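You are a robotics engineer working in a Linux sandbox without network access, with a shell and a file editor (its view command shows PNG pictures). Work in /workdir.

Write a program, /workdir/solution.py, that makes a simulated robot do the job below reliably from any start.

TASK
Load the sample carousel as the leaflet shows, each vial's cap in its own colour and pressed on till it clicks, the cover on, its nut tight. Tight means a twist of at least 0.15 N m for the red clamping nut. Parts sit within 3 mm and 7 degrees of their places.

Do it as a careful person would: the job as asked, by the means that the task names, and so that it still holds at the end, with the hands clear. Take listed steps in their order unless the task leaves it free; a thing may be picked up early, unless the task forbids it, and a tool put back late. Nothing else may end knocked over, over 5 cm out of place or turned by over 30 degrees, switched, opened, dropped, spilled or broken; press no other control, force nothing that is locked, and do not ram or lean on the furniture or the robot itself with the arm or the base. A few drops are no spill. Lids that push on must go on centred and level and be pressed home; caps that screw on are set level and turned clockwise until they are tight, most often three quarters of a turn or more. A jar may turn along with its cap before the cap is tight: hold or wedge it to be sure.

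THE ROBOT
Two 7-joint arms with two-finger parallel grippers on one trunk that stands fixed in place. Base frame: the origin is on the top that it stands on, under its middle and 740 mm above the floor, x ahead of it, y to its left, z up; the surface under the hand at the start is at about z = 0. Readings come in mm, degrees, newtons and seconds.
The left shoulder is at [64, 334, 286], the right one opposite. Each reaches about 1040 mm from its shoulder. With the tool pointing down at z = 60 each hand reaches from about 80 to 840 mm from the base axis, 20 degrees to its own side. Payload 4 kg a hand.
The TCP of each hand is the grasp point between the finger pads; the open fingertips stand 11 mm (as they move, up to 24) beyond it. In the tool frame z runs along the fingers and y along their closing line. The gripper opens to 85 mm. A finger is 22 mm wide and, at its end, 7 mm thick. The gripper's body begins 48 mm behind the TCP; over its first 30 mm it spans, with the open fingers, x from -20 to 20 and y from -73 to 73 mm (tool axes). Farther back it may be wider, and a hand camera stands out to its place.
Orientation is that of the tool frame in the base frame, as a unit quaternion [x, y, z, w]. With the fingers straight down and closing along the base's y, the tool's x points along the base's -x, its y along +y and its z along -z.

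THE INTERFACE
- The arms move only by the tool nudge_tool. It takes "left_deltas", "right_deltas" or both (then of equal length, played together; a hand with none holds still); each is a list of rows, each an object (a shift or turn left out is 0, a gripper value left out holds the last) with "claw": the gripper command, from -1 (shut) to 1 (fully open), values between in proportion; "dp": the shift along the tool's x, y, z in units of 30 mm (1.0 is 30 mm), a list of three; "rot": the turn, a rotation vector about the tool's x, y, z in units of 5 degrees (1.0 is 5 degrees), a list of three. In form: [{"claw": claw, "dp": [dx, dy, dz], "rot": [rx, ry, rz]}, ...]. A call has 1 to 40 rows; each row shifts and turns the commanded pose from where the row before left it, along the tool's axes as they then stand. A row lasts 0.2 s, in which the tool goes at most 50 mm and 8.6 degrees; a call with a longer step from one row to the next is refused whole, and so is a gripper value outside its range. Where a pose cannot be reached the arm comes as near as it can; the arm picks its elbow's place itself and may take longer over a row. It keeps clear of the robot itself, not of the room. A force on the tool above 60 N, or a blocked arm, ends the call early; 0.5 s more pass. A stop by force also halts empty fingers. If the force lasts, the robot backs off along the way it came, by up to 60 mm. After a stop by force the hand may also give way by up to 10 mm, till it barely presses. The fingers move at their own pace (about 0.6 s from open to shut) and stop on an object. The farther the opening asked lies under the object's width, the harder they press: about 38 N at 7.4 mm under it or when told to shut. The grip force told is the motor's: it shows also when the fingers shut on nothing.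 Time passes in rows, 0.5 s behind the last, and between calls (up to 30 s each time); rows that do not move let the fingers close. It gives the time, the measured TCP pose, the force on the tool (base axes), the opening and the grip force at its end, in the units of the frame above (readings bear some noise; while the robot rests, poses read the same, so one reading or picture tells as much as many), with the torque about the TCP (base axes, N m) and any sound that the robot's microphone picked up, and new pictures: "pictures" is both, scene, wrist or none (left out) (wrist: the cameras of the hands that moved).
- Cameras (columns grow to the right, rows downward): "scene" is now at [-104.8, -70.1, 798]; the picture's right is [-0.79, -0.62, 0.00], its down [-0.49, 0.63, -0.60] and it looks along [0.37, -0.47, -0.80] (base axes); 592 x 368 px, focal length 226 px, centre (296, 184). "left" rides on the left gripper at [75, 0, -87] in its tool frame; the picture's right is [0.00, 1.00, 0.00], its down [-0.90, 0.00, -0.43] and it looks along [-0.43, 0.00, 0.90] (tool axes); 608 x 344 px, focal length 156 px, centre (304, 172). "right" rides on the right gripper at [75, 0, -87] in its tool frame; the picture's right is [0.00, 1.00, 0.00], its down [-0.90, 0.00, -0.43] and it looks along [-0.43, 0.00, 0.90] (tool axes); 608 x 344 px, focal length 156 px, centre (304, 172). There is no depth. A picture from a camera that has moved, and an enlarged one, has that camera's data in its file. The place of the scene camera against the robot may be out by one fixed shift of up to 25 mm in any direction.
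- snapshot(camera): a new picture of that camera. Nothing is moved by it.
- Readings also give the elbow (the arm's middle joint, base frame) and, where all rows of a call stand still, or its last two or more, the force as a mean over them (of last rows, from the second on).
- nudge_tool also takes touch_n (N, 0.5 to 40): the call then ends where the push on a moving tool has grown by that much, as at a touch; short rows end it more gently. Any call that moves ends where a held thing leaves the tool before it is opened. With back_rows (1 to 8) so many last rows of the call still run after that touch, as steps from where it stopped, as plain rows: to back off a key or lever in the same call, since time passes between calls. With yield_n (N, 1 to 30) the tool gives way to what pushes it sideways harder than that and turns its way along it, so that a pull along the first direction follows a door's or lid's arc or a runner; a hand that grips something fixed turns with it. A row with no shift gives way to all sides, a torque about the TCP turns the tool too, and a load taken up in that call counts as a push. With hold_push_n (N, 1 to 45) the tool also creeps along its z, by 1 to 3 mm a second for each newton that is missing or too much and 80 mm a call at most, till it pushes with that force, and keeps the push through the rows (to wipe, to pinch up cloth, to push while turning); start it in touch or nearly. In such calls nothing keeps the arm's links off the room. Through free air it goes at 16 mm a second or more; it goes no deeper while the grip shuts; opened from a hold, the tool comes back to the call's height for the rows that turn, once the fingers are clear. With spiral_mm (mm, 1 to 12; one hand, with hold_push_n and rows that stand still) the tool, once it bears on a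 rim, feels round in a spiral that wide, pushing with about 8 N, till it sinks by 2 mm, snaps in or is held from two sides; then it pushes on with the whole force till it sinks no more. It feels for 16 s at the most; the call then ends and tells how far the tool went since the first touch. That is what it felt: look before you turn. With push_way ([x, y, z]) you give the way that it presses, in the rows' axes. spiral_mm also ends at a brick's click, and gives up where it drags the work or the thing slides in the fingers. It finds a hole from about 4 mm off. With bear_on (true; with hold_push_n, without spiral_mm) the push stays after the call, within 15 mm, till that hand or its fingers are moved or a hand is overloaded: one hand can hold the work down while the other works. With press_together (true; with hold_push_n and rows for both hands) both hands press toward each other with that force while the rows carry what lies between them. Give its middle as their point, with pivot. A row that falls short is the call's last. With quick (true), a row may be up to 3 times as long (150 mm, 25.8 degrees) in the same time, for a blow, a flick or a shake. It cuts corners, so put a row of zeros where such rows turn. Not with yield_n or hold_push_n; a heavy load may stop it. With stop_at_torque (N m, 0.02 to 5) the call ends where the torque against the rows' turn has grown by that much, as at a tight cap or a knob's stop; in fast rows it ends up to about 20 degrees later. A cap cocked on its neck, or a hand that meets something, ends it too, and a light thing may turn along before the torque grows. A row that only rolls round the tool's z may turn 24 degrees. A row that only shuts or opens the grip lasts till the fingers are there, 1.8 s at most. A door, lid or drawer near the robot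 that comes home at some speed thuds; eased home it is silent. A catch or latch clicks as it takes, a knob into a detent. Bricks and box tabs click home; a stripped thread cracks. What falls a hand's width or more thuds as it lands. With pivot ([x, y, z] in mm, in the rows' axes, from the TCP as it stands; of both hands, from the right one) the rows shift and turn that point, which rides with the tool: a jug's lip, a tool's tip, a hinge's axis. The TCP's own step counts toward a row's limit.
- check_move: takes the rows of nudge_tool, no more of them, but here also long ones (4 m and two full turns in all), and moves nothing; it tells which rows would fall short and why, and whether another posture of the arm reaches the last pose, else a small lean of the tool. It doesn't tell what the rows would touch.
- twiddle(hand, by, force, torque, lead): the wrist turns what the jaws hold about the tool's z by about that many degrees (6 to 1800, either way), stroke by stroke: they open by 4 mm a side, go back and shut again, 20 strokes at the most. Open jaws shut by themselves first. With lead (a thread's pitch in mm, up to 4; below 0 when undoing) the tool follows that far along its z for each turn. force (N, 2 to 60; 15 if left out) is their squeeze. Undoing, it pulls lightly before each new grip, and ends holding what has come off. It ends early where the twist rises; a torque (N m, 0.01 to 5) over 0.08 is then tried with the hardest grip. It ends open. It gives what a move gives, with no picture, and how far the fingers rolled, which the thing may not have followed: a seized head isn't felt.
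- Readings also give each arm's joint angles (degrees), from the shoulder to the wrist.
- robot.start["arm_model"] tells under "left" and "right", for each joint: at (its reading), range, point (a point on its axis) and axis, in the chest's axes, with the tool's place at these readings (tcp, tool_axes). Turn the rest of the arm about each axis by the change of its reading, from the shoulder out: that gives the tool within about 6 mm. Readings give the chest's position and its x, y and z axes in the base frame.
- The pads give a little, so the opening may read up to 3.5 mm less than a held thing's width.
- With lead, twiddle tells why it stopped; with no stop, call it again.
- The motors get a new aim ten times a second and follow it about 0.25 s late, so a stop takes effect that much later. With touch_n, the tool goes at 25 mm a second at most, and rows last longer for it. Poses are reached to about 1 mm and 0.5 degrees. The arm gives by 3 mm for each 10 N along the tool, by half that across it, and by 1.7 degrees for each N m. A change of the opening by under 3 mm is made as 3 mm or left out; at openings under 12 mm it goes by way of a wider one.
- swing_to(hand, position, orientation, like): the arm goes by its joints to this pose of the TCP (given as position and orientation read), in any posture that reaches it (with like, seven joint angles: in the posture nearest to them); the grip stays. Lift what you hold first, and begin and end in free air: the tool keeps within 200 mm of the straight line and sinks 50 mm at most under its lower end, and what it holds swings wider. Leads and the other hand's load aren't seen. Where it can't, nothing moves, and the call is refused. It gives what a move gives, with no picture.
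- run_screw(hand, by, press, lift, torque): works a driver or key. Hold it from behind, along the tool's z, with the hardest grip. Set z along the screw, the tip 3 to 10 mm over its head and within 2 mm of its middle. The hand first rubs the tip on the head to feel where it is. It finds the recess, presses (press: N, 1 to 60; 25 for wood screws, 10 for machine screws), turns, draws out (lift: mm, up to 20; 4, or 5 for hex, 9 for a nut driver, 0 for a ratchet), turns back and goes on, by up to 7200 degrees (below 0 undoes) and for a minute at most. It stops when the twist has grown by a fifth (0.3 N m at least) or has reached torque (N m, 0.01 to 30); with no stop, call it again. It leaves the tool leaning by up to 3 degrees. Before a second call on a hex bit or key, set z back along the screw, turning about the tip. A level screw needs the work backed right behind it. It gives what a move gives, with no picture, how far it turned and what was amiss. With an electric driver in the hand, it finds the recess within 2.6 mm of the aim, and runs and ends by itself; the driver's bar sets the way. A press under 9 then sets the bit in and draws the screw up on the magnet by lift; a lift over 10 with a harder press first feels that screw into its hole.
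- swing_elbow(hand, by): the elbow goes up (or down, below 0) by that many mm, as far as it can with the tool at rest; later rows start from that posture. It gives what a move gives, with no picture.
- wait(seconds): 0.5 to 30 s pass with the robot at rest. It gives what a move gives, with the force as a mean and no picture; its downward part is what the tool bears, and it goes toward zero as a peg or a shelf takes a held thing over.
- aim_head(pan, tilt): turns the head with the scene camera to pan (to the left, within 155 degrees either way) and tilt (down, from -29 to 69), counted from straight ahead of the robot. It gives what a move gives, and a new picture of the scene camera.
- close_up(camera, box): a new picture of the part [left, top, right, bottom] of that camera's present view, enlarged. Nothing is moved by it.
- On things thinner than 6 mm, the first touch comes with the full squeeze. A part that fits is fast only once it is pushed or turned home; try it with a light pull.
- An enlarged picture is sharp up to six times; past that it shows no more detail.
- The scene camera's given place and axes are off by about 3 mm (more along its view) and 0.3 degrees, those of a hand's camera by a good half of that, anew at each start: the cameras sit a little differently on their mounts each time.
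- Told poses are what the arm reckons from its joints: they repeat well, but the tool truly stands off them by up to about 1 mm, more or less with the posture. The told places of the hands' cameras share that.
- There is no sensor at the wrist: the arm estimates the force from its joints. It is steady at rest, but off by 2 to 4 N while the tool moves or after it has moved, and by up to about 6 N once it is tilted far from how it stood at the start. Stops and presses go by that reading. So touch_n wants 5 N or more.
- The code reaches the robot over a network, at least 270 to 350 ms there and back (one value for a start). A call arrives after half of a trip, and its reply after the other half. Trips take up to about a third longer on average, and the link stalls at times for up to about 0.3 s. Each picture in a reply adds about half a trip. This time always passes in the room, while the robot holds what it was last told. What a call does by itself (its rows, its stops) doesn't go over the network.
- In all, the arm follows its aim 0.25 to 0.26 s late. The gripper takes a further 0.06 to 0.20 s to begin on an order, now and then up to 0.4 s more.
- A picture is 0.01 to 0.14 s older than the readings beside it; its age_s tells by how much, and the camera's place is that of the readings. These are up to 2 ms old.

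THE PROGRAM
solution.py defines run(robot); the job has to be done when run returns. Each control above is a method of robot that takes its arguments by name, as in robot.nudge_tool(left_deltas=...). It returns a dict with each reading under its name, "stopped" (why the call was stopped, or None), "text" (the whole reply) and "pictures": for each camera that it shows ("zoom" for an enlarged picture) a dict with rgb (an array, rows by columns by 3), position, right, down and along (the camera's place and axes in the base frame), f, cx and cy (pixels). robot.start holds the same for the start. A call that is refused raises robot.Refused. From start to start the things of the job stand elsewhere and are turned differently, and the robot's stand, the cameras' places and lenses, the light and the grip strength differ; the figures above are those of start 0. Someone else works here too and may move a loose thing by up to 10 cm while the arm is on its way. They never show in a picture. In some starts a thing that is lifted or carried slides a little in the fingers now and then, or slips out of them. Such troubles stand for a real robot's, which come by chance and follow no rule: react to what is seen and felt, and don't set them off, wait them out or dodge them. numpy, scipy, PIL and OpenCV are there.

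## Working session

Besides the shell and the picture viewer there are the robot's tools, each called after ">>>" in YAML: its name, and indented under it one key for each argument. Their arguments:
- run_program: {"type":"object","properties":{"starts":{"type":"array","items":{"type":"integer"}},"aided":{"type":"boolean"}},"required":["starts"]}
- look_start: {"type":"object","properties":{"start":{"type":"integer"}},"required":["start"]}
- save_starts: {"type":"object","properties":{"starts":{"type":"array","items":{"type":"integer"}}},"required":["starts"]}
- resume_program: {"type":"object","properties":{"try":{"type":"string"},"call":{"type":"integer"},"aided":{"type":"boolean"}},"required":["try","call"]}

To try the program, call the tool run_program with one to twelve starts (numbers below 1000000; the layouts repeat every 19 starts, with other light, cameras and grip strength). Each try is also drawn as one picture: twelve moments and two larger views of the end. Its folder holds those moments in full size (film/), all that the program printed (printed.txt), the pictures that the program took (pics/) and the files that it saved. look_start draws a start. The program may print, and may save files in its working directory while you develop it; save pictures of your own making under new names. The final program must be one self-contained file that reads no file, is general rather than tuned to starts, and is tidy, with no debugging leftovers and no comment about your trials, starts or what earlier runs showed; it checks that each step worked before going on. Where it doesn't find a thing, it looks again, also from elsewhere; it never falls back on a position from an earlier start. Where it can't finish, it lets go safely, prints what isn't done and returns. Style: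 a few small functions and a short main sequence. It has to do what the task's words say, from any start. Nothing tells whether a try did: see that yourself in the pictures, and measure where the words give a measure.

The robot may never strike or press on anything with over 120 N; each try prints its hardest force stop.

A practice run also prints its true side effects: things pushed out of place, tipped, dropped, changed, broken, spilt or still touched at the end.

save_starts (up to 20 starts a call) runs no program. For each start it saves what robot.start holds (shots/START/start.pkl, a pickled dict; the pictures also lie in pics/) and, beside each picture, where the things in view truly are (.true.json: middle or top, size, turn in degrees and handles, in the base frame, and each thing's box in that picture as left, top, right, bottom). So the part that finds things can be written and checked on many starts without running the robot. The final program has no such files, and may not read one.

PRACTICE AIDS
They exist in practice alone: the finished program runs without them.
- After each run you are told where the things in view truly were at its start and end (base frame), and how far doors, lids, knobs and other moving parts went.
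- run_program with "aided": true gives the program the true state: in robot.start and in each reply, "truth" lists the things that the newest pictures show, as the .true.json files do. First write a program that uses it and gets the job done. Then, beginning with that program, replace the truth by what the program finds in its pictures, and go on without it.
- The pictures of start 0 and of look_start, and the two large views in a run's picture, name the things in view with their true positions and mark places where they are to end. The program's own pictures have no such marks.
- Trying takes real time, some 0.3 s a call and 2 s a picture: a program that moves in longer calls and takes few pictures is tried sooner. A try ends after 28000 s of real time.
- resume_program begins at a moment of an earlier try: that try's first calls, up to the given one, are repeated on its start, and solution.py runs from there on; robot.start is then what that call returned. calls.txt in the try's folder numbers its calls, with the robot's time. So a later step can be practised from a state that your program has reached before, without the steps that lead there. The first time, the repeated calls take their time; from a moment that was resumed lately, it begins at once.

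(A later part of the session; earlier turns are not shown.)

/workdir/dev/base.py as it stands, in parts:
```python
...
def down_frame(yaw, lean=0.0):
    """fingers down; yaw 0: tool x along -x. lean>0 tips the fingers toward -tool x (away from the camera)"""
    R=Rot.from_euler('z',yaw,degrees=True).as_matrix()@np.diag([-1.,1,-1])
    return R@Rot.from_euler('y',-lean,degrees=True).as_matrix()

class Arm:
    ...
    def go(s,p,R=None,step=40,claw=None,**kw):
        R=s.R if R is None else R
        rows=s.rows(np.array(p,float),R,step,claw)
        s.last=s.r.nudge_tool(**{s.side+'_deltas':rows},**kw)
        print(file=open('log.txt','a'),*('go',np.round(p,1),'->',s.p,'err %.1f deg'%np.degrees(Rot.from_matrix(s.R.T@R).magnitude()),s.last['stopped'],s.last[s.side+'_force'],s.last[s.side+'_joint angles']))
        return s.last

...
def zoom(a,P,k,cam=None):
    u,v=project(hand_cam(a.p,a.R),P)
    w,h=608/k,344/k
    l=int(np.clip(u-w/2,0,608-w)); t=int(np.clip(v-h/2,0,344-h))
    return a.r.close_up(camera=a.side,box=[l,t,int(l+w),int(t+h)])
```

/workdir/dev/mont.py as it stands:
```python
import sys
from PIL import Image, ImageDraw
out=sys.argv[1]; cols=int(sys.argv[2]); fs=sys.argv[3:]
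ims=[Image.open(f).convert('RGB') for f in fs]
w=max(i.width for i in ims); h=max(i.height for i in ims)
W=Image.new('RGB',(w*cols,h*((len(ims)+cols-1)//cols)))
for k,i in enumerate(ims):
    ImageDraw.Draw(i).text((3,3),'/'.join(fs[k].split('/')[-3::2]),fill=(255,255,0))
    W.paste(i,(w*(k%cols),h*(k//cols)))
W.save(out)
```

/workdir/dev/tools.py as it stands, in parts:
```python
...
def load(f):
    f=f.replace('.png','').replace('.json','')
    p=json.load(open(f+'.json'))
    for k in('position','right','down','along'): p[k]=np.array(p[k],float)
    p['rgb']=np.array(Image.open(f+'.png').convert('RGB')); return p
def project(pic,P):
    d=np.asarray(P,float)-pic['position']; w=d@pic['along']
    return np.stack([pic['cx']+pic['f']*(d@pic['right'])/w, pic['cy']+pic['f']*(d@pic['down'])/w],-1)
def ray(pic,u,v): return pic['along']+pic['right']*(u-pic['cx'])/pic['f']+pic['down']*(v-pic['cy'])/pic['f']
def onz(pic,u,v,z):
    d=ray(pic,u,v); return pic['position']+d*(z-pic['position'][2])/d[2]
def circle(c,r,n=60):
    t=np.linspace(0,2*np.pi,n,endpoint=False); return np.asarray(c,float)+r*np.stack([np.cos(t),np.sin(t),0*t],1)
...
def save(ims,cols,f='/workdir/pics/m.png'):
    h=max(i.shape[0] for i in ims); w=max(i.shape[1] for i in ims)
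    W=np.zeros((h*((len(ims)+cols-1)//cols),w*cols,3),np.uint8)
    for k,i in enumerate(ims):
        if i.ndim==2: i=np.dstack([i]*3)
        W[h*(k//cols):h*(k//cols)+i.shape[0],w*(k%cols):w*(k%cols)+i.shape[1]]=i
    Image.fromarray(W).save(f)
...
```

View /workdir/pics/m.png

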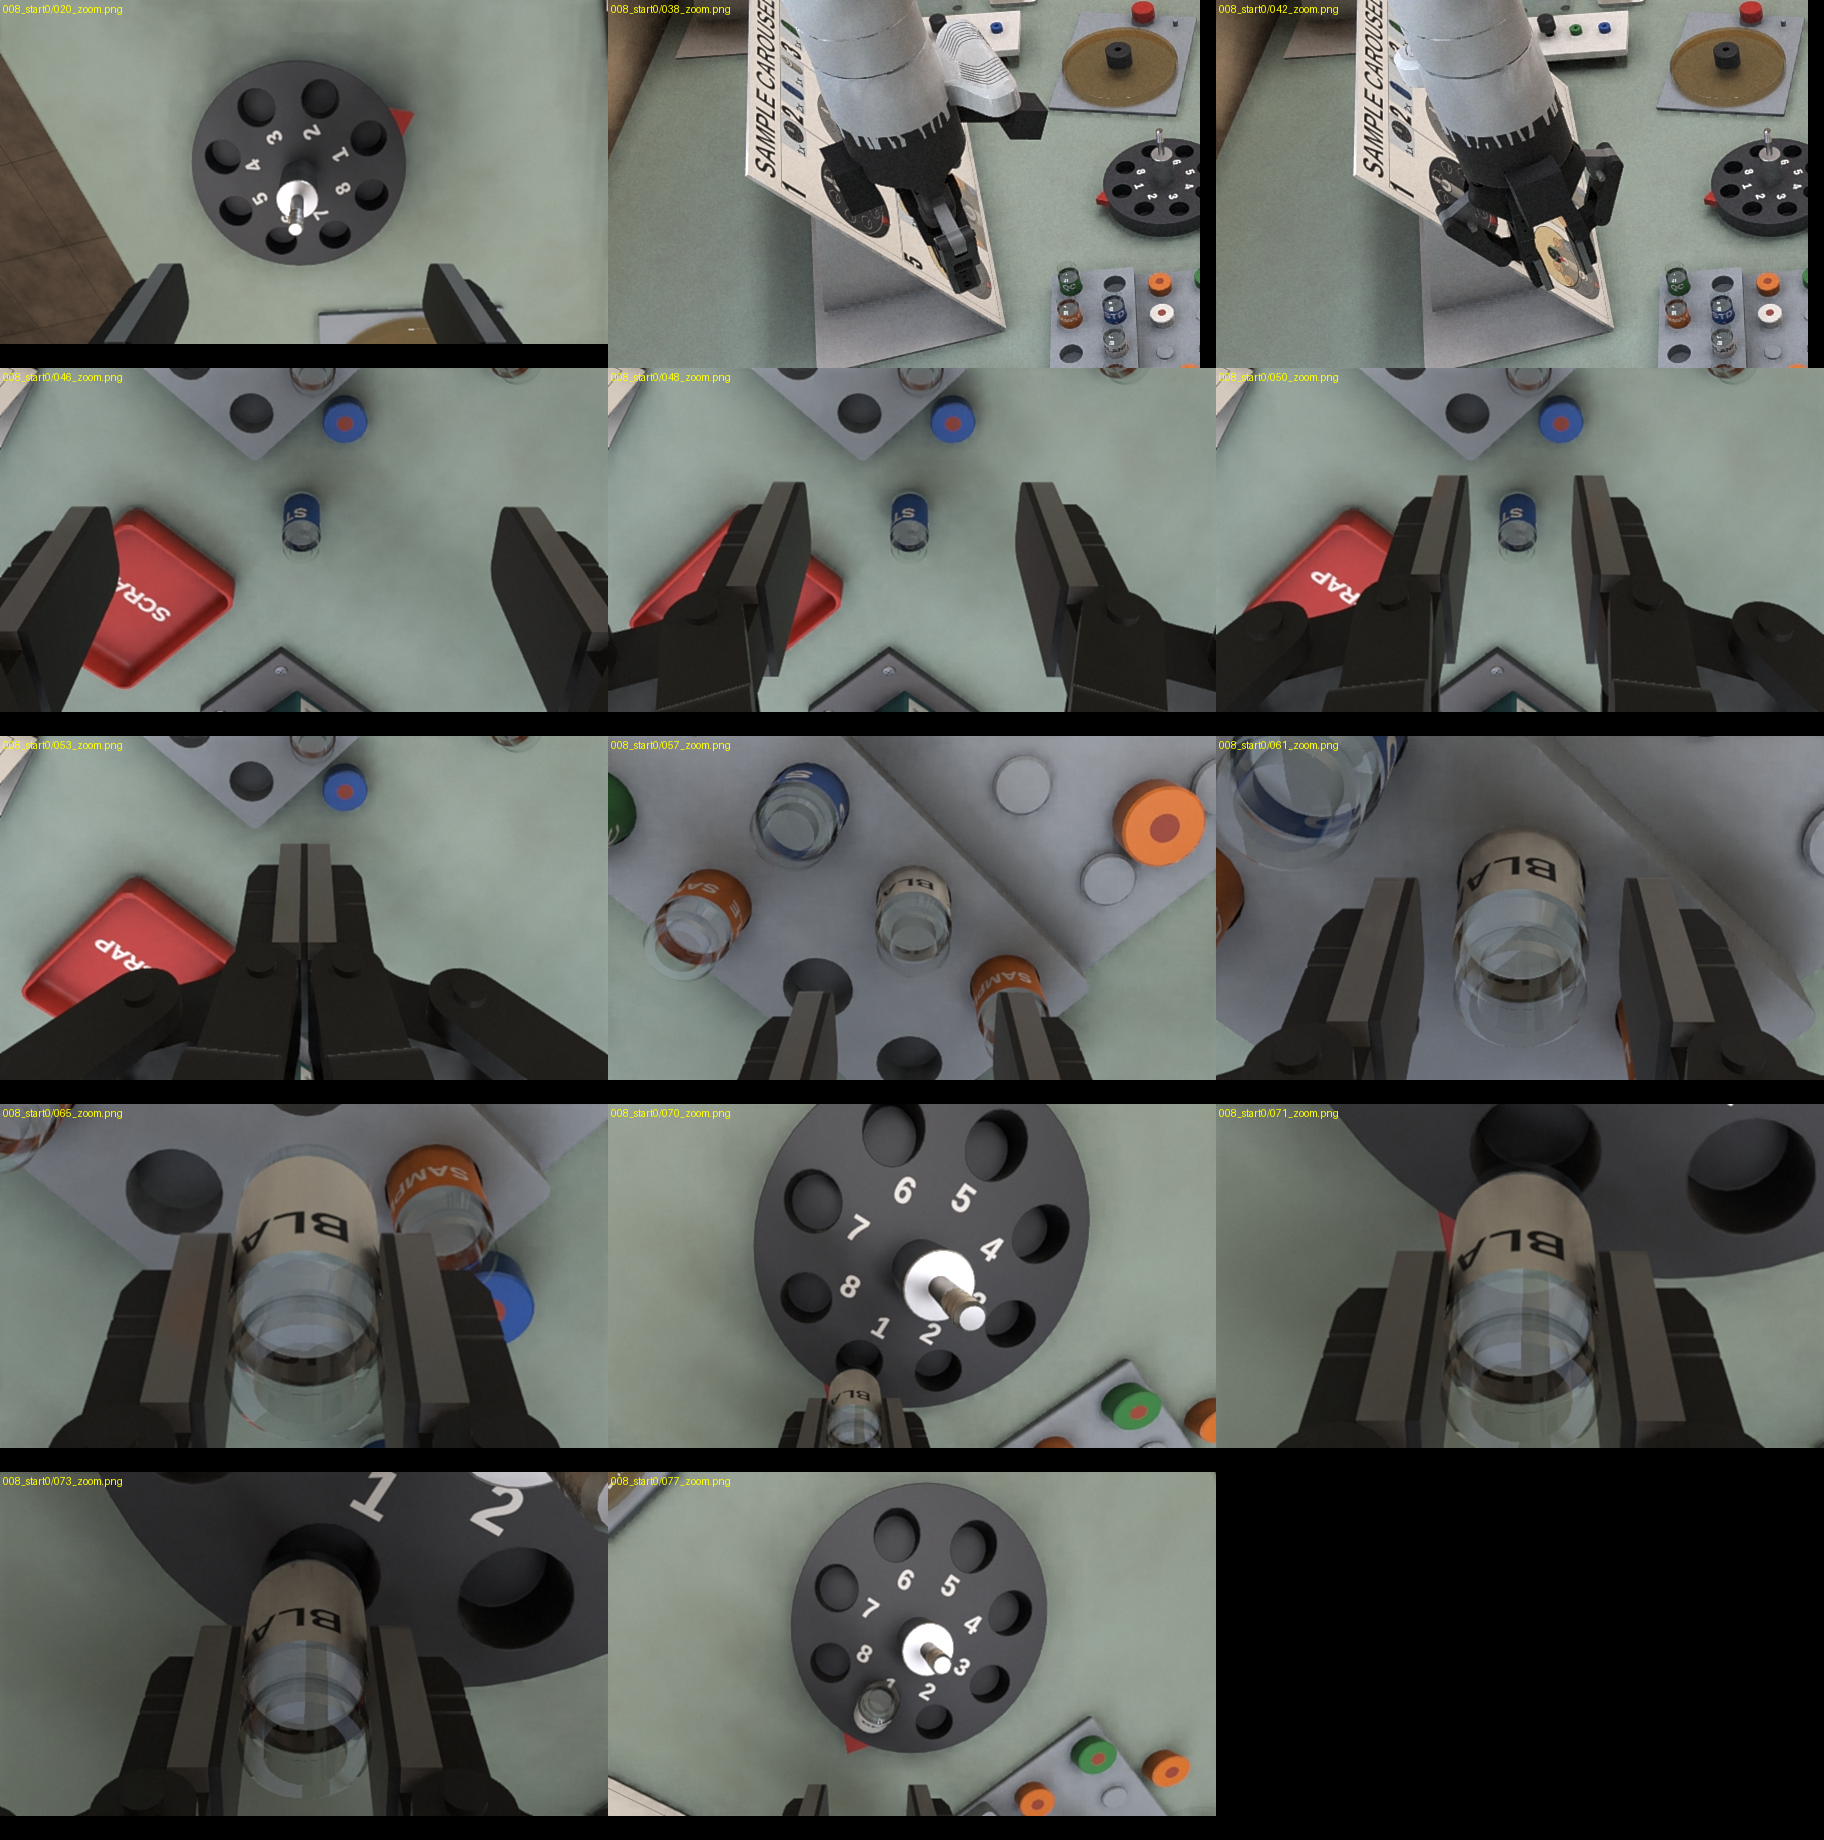

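```bash
cd /workdir; grep -m1 "commanded pose now" runs/008_start0/log.txt | cut -c1-500; grep -A1 -m1 "commanded pose now" runs/008_start0/log.txt | tail -1 | cut -c250-900; cat > dev/fitcar.py <<'E'
import sys; sys.path.insert(0,'dev')
from tools import *
from scipy.spatial.transform import Rotation as Rot
def corr(p,cal):
    A=np.stack([p['right'],p['down'],p['along']],1); q=dict(p)
    q['position']=p['position']+A@cal[:3]; B=A@Rot.from_rotvec(np.radians(cal[3:6])).as_matrix()
    q['right'],q['down'],q['along']=B.T; return q
def hits(p,P,T,rng):
    uv=project(p,P); t=project(p,P+0.1*T)-uv; s=np.linalg.norm(t,axis=1)*10; t/=np.linalg.norm(t,axis=1)[:,None]; n=np.stack([t[:,1],-t[:,0]],1)
    k=np.arange(-rng,rng+.01,.5); S=uv[:,None]+k[None,:,None]*n[:,None]-.5
    g=cv2.GaussianBlur(p['rgb'].astype(np.float32),(0,0),1.0)
    prof=np.stack([map_coordinates(g[...,c],[S[...,1],S[...,0]],order=1,cval=np.nan) for c in range(3)],-1)
    d=np.linalg.norm(np.gradient(prof,axis=1),axis=2); d=np.nan_to_num(d)*np.exp(-.5*(k/rng)**2)
    i=np.clip(d.argmax(1),1,len(k)-2); r=np.arange(len(P)); a,b,c=d[r,i-1],d[r,i],d[r,i+1]
    off=k[i]+.25*(a-c)/np.minimum(a-2*b+c,-1e-6)
    return uv+np.clip(off,-rng,rng)[:,None]*n,n,(b>1.0)&~np.isnan(prof).any((1,2))
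def model(x):
    cx,cy,yaw,H,R,RH,rh,zp,rp,zt,rt=x[:11]
    P=[circle([cx,cy,H],R,90)]+[circle([cx+RH*np.cos(yaw+k*np.pi/4),cy+RH*np.sin(yaw+k*np.pi/4),H],rh,24) for k in range(8)]+[circle([cx,cy,zp],rp,30),circle([cx,cy,zt],rt,16)]
    T=[np.roll(c,-1,0)-np.roll(c,1,0) for c in P]; T=np.vstack(T)
    return np.vstack(P),T/np.linalg.norm(T,axis=1)[:,None]
if __name__=='__main__':
    fs=sorted(glob.glob('runs/008_start0/pics/*zoom.png')); V=[load(f) for f in fs[:4]+[f for f in fs if '070' in f or '077' in f]]
    x=np.array([501,-631.2,np.radians(60),26,72,54,12,64,11.5,99,3.5,0,0,0,0,0,0.])
    for rng in (10,8,5,4,3,2,2):
        P,T=model(x); Hs=[hits(corr(p,x[11:]),P,T,rng) for p in V]
        def res(x):
            P,_=model(x); return np.concatenate([((project(corr(p,x[11:]),P)-h)*n).sum(1)[ok] for p,(h,n,ok) in zip(V,Hs)]+[x[14:]/.17*.3,[(x[4]-72)*50]])
        s=least_squares(res,x,loss='cauchy',f_scale=rng/8); x=s.x
    print(np.round(x,2),np.degrees(x[2]),np.median(abs(s.fun))); print(np.round(np.sqrt(np.diag(np.linalg.inv(s.jac.T@s.jac)))*.3,2))
    cal=x[11:]
    # fingertips: outer/inner top corners in the camera picture
    from base import down_frame
    for f,w,pts in [('046',85.2,[(102,139),(75,139),(507,139)]),('048',50,[(196,114),(173,114),(412,114)]),('050',25.2,[(251,107),(224,107),(358,107)]),('053',0,[(304,107),(280,107),(329,107)])]:
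        p=corr(load(f'runs/008_start0/pics/{f}_zoom'),cal); R=down_frame(90); t=np.array([349.1,-400.2,200.9])
        for u,v in pts:
            o=R.T@(p['position']-t); d=R.T@ray(p,u,v); print(f,w,np.round(o+d*(9-o[0])/d[0],1),end=' | ')
        print()
    p=corr(load(f'runs/008_start0/pics/053_zoom'),cal)
    for nm,u,v,xx in [('back tip',257,130,7.5),('back corner',247,141,7.5),('pad top',273,206,11),('back top',238,215,7.5),('outer link pin',135,255,13.5),('link',0,330,13.5),('inner knuckle',206,313,19)]:
        o=R.T@(p['position']-t); d=R.T@ray(p,u,v); print(nm,np.round(o+d*(xx-o[0])/d[0],1))
    for f,yaw,t,pts in [('038',70,[399.8,-300.7,249.6],[(212,150),(228,185),(250,232),(278,215),(440,110),(432,140),(392,132),(405,75),(350,20),(355,290)]),('042',160,[400.6,-299.5,249.6],[(305,228),(338,210),(290,178),(325,158)])]:
        p=load(f'runs/008_start0/pics/{f}_zoom'); R=down_frame(yaw); o=R.T@(p['position']-t)
        for u,v in pts:
            d=R.T@ray(p,u,v); print(f,(u,v),np.round(o+d*((0-o[1])/d[1] if yaw==70 else (75-o[0])/d[0])),end=' ')
        print()
    p=load('runs/008_start0/pics/038_zoom'); print(np.round(onz(p,510,282,18)),np.round(onz(p,555,55+258,18)), [np.round(onz(p,*q,0)) for q in [(397,328),(207,367)]])
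E
python3 dev/fitcar.py
```

```text
go [ 530. -581.   45.] -> [ 530.5 -581.2   75.7] err 0.2 deg stopped in row 6 (right hand): the force on the tool changed by as much as was asked; the commanded pose now lies on the row's line, as far along as the tool got [0.5, -0.1, 1.0] [-21.7, 44.3, 11.0, 86.2, -9.6, 50.5, -54.3]
sked; the commanded pose now lies on the row's line, as far along as the tool got"}
[ 5.0139e+02 -6.3075e+02  1.0500e+00  3.4560e+01  7.2000e+01  5.2020e+01
  1.1760e+01  7.4210e+01  1.1790e+01  1.0998e+02  3.1000e+00  4.6000e-01
  4.8600e+00 -1.0260e+01  2.8000e-01 -9.0000e-02 -6.0000e-02] 60.07092823384835 0.1492592328116678
[0.01 0.01 0.   2.28 0.01 0.01 0.01 2.28 0.02 2.28 0.02 0.06 0.97 2.06
 0.02 0.01 0.03]
046 85.2 [  9.  -43.9  -0.1] | 046 85.2 [  9.  -49.7  -0.1] | 046 85.2 [ 9.  43.   0.2] | 
048 50 [  9.  -25.6  10.3] | 048 50 [  9.  -31.   10.2] | 048 50 [ 9.  24.4 10.4] | 
050 25.2 [  9.  -13.2  13.5] | 050 25.2 [  9.  -19.6  13.5] | 050 25.2 [ 9.  12.2 13.5] | 
053 0 [ 9.  -0.6 13.6] | 053 0 [ 9.  -6.3 13.6] | 053 0 [ 9.   5.3 13.6] | 
back tip [  7.5 -11.2   5.9]
back corner [  7.5 -13.    1.6]
pad top [ 11.   -5.8 -23.6]
back top [  7.5 -12.3 -21.9]
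outer link pin [ 13.5 -25.5 -37.4]
link [ 13.5 -39.2 -50.2]
inner knuckle [ 19.  -12.  -52.1]
038 (212, 150) [ -42.    0. -132.] 038 (228, 185) [ -43.    0. -102.] 038 (250, 232) [-44.   0. -56.] 038 (278, 215) [-21.   0. -62.] 038 (440, 110) [113.   0. -99.] 038 (432, 140) [101.   0. -75.] 038 (392, 132) [ 74.   0. -95.] 038 (405, 75) [  94.    0. -137.] 038 (350, 20) [  68.    0. -190.] 038 (355, 290) [10.  0. 41.] 
042 (305, 228) [75. -1. 29.] 042 (338, 210) [75. 29. 23.] 042 (290, 178) [ 75.   3. -26.] 042 (325, 158) [ 75.  34. -33.] 
[ 435. -499.   18.] [ 367. -497.   18.] [array([ 497., -387.,    0.]), array([ 614., -229.,    0.])]
```

```bash
cd /workdir
cat dev/base.py > solution.py; cat >> solution.py <<'E'
def log(*a): print(*a,file=open('log.txt','a'))
def run(robot):
    a=Arm(robot)
    def grip(w,**kw):
        a.last=robot.nudge_tool(right_deltas=[{'claw':w/42.5-1}]*1,**kw); log('grip',w,a.last['right_gripper_width'],a.last['right_finger_force'],a.p,a.last['right_force'])
    def txt(): log('  T',{k:v for k,v in a.last.items() if k not in robot.start and k!='truth' and 'allow' not in k and k!='stopped'}, a.last['right_force'],a.last['right_ft_torque'],a.p)
    def tr(name):
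        r=robot.snapshot(camera='right'); log('  TRUE',[(t['centre'],t['tilt'],t['yaw']) for t in r['truth'] if t['name']==name])
    def down(P,R,hs=(25,12,4,0)):
        for h in hs: a.go(np.array(P)+[0,0,h],R,step=10)
    def press(n,rows=8,**kw):
        a.last=robot.nudge_tool(right_deltas=[{}]*rows,hold_push_n=n,**kw); txt()
    C=np.array([501.4,-630.75,24]); ang=np.radians(60.07); H=C+52*np.array([np.cos(ang),np.sin(ang),0])
    V=np.array([377.,-419,6]); R=down_frame(90,0); a.go(V+[0,0,200],R); grip(34)
    down(V+[0,0,53],R,(50,25,12,0)); grip(14); a.go(V+[0,0,130],R)
    R=down_frame(120,0); a.go([*H[:2],136],R); down([*H[:2],24+53+3],R)
    a.go([*H[:2],45],R,step=4,touch_n=6); txt(); zoom(a,a.p+a.R@[0,0,30],5)
    grip(32); a.go([*H[:2],140],R); zoom(a,C,2.2); tr('white vial')
    K=np.array([374.,-484,6]); R=down_frame(90,0); a.go(K+[0,0,130],R); grip(36); down(K+[0,0,27.5],R); zoom(a,a.p+a.R@[0,0,20],6); grip(16); a.go(K+[0,0,130],R); zoom(a,a.p+a.R@[0,0,20],6)
    R=down_frame(120,0); a.go([*H[:2],136],R); down([*H[:2],55+27.5+3],R); zoom(a,a.p+a.R@[0,0,30],6)
    a.go([*H[:2],60],R,step=3,touch_n=6); txt(); zoom(a,a.p+a.R@[0,0,30],6)
    press(15); press(28); zoom(a,a.p+a.R@[0,0,30],6); tr('white snap cap')
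    grip(34); a.go([*H[:2],140],R); zoom(a,H+[0,0,20],6); tr('white snap cap')
    # cover
    U=np.array([700.,-765,6]); az=-34
    for lean,yaw in ((-18,az+180),):
        R=down_frame(yaw,lean); a.go([600,-690,170],down_frame(yaw,0)); grip(48); a.go(U+[0,0,100],R); zoom(a,U+[0,0,30],4)
        G=U+[0,0,20]-R[:,2]*17; down(G,R); zoom(a,a.p+a.R@[0,0,20],5); grip(20); a.go(G+[0,0,110],R,step=20); zoom(a,a.p+a.R@[0,0,20],5); tr('carousel cover')
    off=G-U
    a.go([*C[:2],125]+off,R); zoom(a,a.p+a.R@[0,0,20],2); down([*C[:2],96]+off,R); zoom(a,a.p+a.R@[0,0,20],6)
    a.go([*C[:2],45]+off,R,step=4,touch_n=6); txt(); tr('carousel cover')
    grip(48); a.go(a.p+[0,0,70],R); zoom(a,C+[0,0,70],3); tr('carousel cover')
    a.go([650,-780,170],down_frame(az+180,-25)); a.go([760,-850,90],down_frame(az+180,-35)); zoom(a,[770,-850,15],3); tr('red clamping nut')
E
```

```text
(no output)
```

>>> run_program:
  starts: [0]
  aided: true

```text
start 0: the program ran to its end; ended at 98 s after 75 calls; force stops 0; side effects: none; picture: runs/009_start0/film.png
truly, at the start (base frame, mm): sample carousel middle [504.0, -626.0, 50.0], turned 150.0 degrees; white vial middle [377.0, -419.0, 30.0], turned -45.0 degrees; blue vial middle [351.0, -285.0, 24.0], turned 137.0 degrees; blue vial middle [408.0, -450.0, 30.0], turned -45.0 degrees; orange vial middle [346.0, -388.0, 30.0], turned -45.0 degrees; green vial middle [472.0, -449.0, 30.0], turned -45.0 degrees; orange vial middle [249.0, -393.0, 24.0], turned 33.0 degrees; orange vial middle [441.0, -418.0, 30.0], turned -45.0 degrees; carousel cover middle [700.0, -765.0, 23.0], turned 123.0 degrees; white snap cap middle [374.0, -484.0, 12.0], turned 135.0 degrees; blue snap cap middle [259.0, -481.0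, 6.0], turned -140.0 degrees; blue snap cap middle [327.0, -346.0, 6.0], turned -160.0 degrees; orange snap cap middle [312.0, -540.0, 6.0], turned 5.0 degrees; green snap cap middle [372.0, -553.0, 12.0], turned 90.0 degrees; orange snap cap middle [300.0, -443.0, 12.0], turned -23.0 degrees; orange snap cap middle [405.0, -515.0, 12.0], turned 135.0 degrees
truly, at the end (base frame, mm): sample carousel middle [504.0, -626.0, 50.0], turned 150.0 degrees; white vial middle [527.0, -586.0, 31.0], turned -16.0 degrees; blue vial middle [351.0, -285.0, 24.0], turned 137.0 degrees; blue vial middle [408.0, -450.0, 30.0], turned -45.0 degrees; orange vial middle [345.0, -388.0, 30.0], turned -45.0 degrees; green vial middle [471.0, -449.0, 30.0], turned -45.0 degrees; orange vial middle [249.0, -393.0, 24.0], turned 33.0 degrees; orange vial middle [440.0, -418.0, 30.0], turned -45.0 degrees; carousel cover middle [501.0, -631.0, 69.0], turned 124.0 degrees; white snap cap middle [527.0, -586.0, 51.0], turned 165.0 degrees; blue snap cap middle [259.0, -481.0, 6.0], turned -140.0 degrees; blue snap cap middle [327.0, -346.0, 6.0], turned -160.0 degrees; orange snap cap middle [312.0, -540.0, 6.0], turned 5.0 degrees; green snap cap middle [372.0, -553.0, 12.0], turned 90.0 degrees; orange snap cap middle [300.0, -443.0, 12.0], turned -23.0 degrees; orange snap cap middle [405.0, -515.0, 12.0], turned 135.0 degrees
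```

```bash
cd /workdir; d=$(ls -d runs/*_start0 | tail -1); echo $d; cat $d/log.txt | sed '/^go/s/\] \[[^[]*\]$/]/; s/deg None//' | cut -c1-260; python3 dev/mont.py pics/m.png 4 $(ls $d/pics/*zoom.png); python3 -c "
from PIL import Image; i=Image.open('pics/m.png'); i.resize((i.width*3//4,i.height*3//4)).save('pics/m.png')"
```

```text
runs/009_start0
go [ 377. -419.  206.] -> [ 376.5 -418.8  206.3] err 0.6  [0.9, 0.5, -0.8]
grip 34 34.4 0.0 [ 376.5 -419.4  206.1] [1.2, 0.4, -0.7]
go [ 377. -419.  109.] -> [ 377.4 -418.4  108.3] err 0.2  [0.1, -0.3, -0.6]
go [ 377. -419.   84.] -> [ 377.3 -418.7   83.8] err 0.2  [0.0, -1.1, 0.5]
go [ 377. -419.   71.] -> [ 376.6 -418.7   71.8] err 0.6  [1.4, 0.1, 0.3]
go [ 377. -419.   59.] -> [ 376.6 -419.3   58.4] err 0.2  [-0.3, 0.7, -0.6]
grip 14 22.0 37.0 [ 377.  -419.5   58.8] [0.4, 0.3, -0.1]
go [ 377. -419.  136.] -> [ 377.2 -418.9  136.1] err 0.2  [-0.3, 0.6, -0.8]
go [ 527.3 -585.7  136. ] -> [ 528.  -585.6  134.8] err 0.4  [0.2, 0.5, -0.1]
go [ 527.3 -585.7  105. ] -> [ 527.5 -586.   105.4] err 0.3  [0.0, -1.3, -0.6]
go [ 527.3 -585.7   92. ] -> [ 526.8 -585.2   91.8] err 0.3  [-0.7, -1.1, -0.4]
go [ 527.3 -585.7   84. ] -> [ 528.3 -585.8   84.6] err 0.6  [-1.0, 0.3, 0.5]
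go [ 527.3 -585.7   80. ] -> [ 526.8 -585.7   79.5] err 0.3  [-0.9, -0.2, 0.1]
go [ 527.3 -585.7   45. ] -> [ 527.5 -585.8   60.1] err 0.3 deg stopped in row 8 (right hand): the force on the tool changed by as much as was asked; the commanded pose now lies on the row's line, as far along as the tool got [0.2, -1.0, 0.9]
  T {'stopped in row 8 (right hand)': "the force on the tool changed by as much as was asked; the commanded pose now lies on the row's line, as far along as the tool got"} [0.2, -1.0, 0.9] [0.02, 0.04, 0.09] [ 527.5 -585.8   60.1]
grip 32 32.4 0.1 [ 527.4 -585.7   60.1] [0.1, -0.8, 0.5]
go [ 527.3 -585.7  140. ] -> [ 526.8 -586.   140. ] err 0.1  [0.6, 0.2, -0.5]
  TRUE [([526.0, -586.0, 31.0], 0, -15.0)]
go [ 374. -484.  136.] -> [ 374.  -484.1  136.3] err 0.2  [0.9, -0.3, -0.1]
grip 36 36.4 0.1 [ 373.8 -484.1  136.1] [1.0, -0.4, 0.3]
go [ 374.  -484.    58.5] -> [ 373.7 -483.9   58.4] err 0.3  [1.2, -0.3, 0.1]
go [ 374.  -484.    45.5] -> [ 374.8 -484.7   45.9] err 0.3  [0.9, -0.1, 0.7]
go [ 374.  -484.    37.5] -> [ 374.3 -483.4   37.3] err 0.5  [-0.1, 0.0, 1.0]
go [ 374.  -484.    33.5] -> [ 373.5 -484.3   33.7] err 0.5  [-0.2, -0.5, 0.8]
grip 16 25.2 31.2 [ 373.5 -484.3   33.7] [-0.1, -0.5, 1.0]
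go [ 374. -484.  136.] -> [ 374.1 -483.6  136.2] err 0.4  [0.4, -0.8, -1.3]
go [ 527.3 -585.7  136. ] -> [ 527.3 -586.5  134.9] err 0.5  [0.1, -0.8, -0.3]
go [ 527.3 -585.7  110.5] -> [ 527.2 -585.5  110.5] err 0.4  [0.4, -0.5, 0.6]
go [ 527.3 -585.7   97.5] -> [ 527.4 -585.3   97.6] err 0.3  [0.1, 0.0, 0.0]
go [ 527.3 -585.7   89.5] -> [ 527.4 -586.5   89.7] err 0.3  [1.2, -2.2, 0.5]
go [ 527.3 -585.7   85.5] -> [ 527.6 -585.2   85.5] err 0.3  [0.4, -0.9, 0.4]
go [ 527.3 -585.7   60. ] -> [ 528.1 -585.4   80.3] err 0.3 deg stopped in row 4 (right hand): the force on the tool changed by as much as was asked; the commanded pose now lies on the row's line, as far along as the tool got [-0.8, -0.6, 0.5]
  T {'stopped in row 4 (right hand)': "the force on the tool changed by as much as was asked; the commanded pose now lies on the row's line, as far along as the tool got"} [-0.8, -0.6, 0.5] [0.09, -0.01, 0.12] [ 528.1 -585.4   80.3]
  T {'left_mean force': [0.02, 0.08, 0.01], 'right_mean force': [-3.17, 0.26, 12.66]} [-2.6, 0.3, 13.8] [-0.08, 0.22, 0.06] [ 528.8 -586.9   78.8]
  T {'left_mean force': [0.04, 0.08, 0.02], 'right_mean force': [-3.03, 0.25, 20.46], 'heard': 'snap'} [-4.6, 1.1, 22.1] [0.08, 0.22, 0.16] [ 529.6 -587.6   63.8]
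  TRUE [([529.0, -587.0, 51.0], 3, 165.0)]
grip 34 33.6 0.1 [ 529.3 -587.7   62.9] [0.5, -0.8, 0.3]
go [ 527.3 -585.7  140. ] -> [ 526.  -583.8  127.6] err 0.7  [0.1, -0.9, -0.2]
  TRUE [([527.0, -586.0, 51.0], 0, 165.0)]
go [ 600 -690  170] -> [ 600.1 -691.4  169.9] err 0.4  [0.7, 0.4, 0.1]
grip 48 48.4 0.1 [ 599.6 -691.6  169.4] [-0.7, 0.0, 1.3]
go [ 700. -765.  106.] -> [ 699.9 -765.5  106.2] err 0.3  [0.4, -1.4, 0.2]
go [ 695.6 -762.1   67.2] -> [ 696.  -761.4   67.5] err 0.4  [-0.3, -0.8, 0.7]
go [ 695.6 -762.1   54.2] -> [ 695.5 -761.4   53.9] err 0.5  [0.9, 0.1, 0.5]
go [ 695.6 -762.1   46.2] -> [ 695.5 -762.8   45.8] err 0.2  [-1.1, 0.4, -0.2]
go [ 695.6 -762.1   42.2] -> [ 696.1 -762.3   45. ] err 0.1  [-1.0, -1.6, 2.0]
grip 20 34.0 37.7 [ 696.5 -761.8   46.9] [-1.4, 0.9, 6.1]
go [ 695.6 -762.1  152.2] -> [ 695.2 -762.2  147.7] err 0.4  [0.1, -0.3, -2.4]
  TRUE [([699.0, -765.0, 124.0], 0, 124.0)]
go [ 497.  -627.8  161.2] -> [ 497.6 -627.9  162. ] err 0.3  [1.2, -2.3, 0.0]
go [ 497.  -627.8  157.2] -> [ 497.  -627.9  156. ] err 0.2  [0.8, -0.5, -0.5]
go [ 497.  -627.8  144.2] -> [ 496.9 -627.5  144.1] err 0.4  [0.4, -0.7, -0.8]
go [ 497.  -627.8  136.2] -> [ 497.4 -627.9  135.8] err 0.5  [1.1, 0.4, -0.4]
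go [ 497.  -627.8  132.2] -> [ 496.7 -627.4  132.4] err 0.1  [-0.7, 0.3, 0.3]
go [ 497.  -627.8   81.2] -> [ 497.3 -628.5   92.8] err 0.2 deg stopped in row 13 (right hand): the force on the tool changed by as much as was asked; the commanded pose now lies on the row's line, as far along as the tool got [0.2, -2.2, 0.8]
  T {'stopped in row 13 (right hand)': "the force on the tool changed by as much as was asked; the commanded pose now lies on the row's line, as far along as the tool got"} [0.2, -2.2, 0.8] [0.17, 0.16, 0.18] [ 497.3 -628.5   92.8]
  TRUE [([501.0, -631.0, 69.0], 0, 124.0)]
grip 48 48.0 0.1 [ 497.5 -628.2   92.7] [0.3, -1.3, 0.4]
go [ 497.5 -628.2  162.7] -> [ 496.7 -627.7  163.8] err 0.2  [0.4, -0.4, 1.1]
  TRUE [([501.0, -631.0, 69.0], 0, 124.0)]
go [ 650 -780  170] -> [ 650.1 -779.5  169.8] err 0.4  [0.8, 0.6, -0.6]
go [ 760 -850   90] -> [ 760.1 -850.    89.9] err 0.4  [0.0, -1.1, -0.3]
  TRUE []
```

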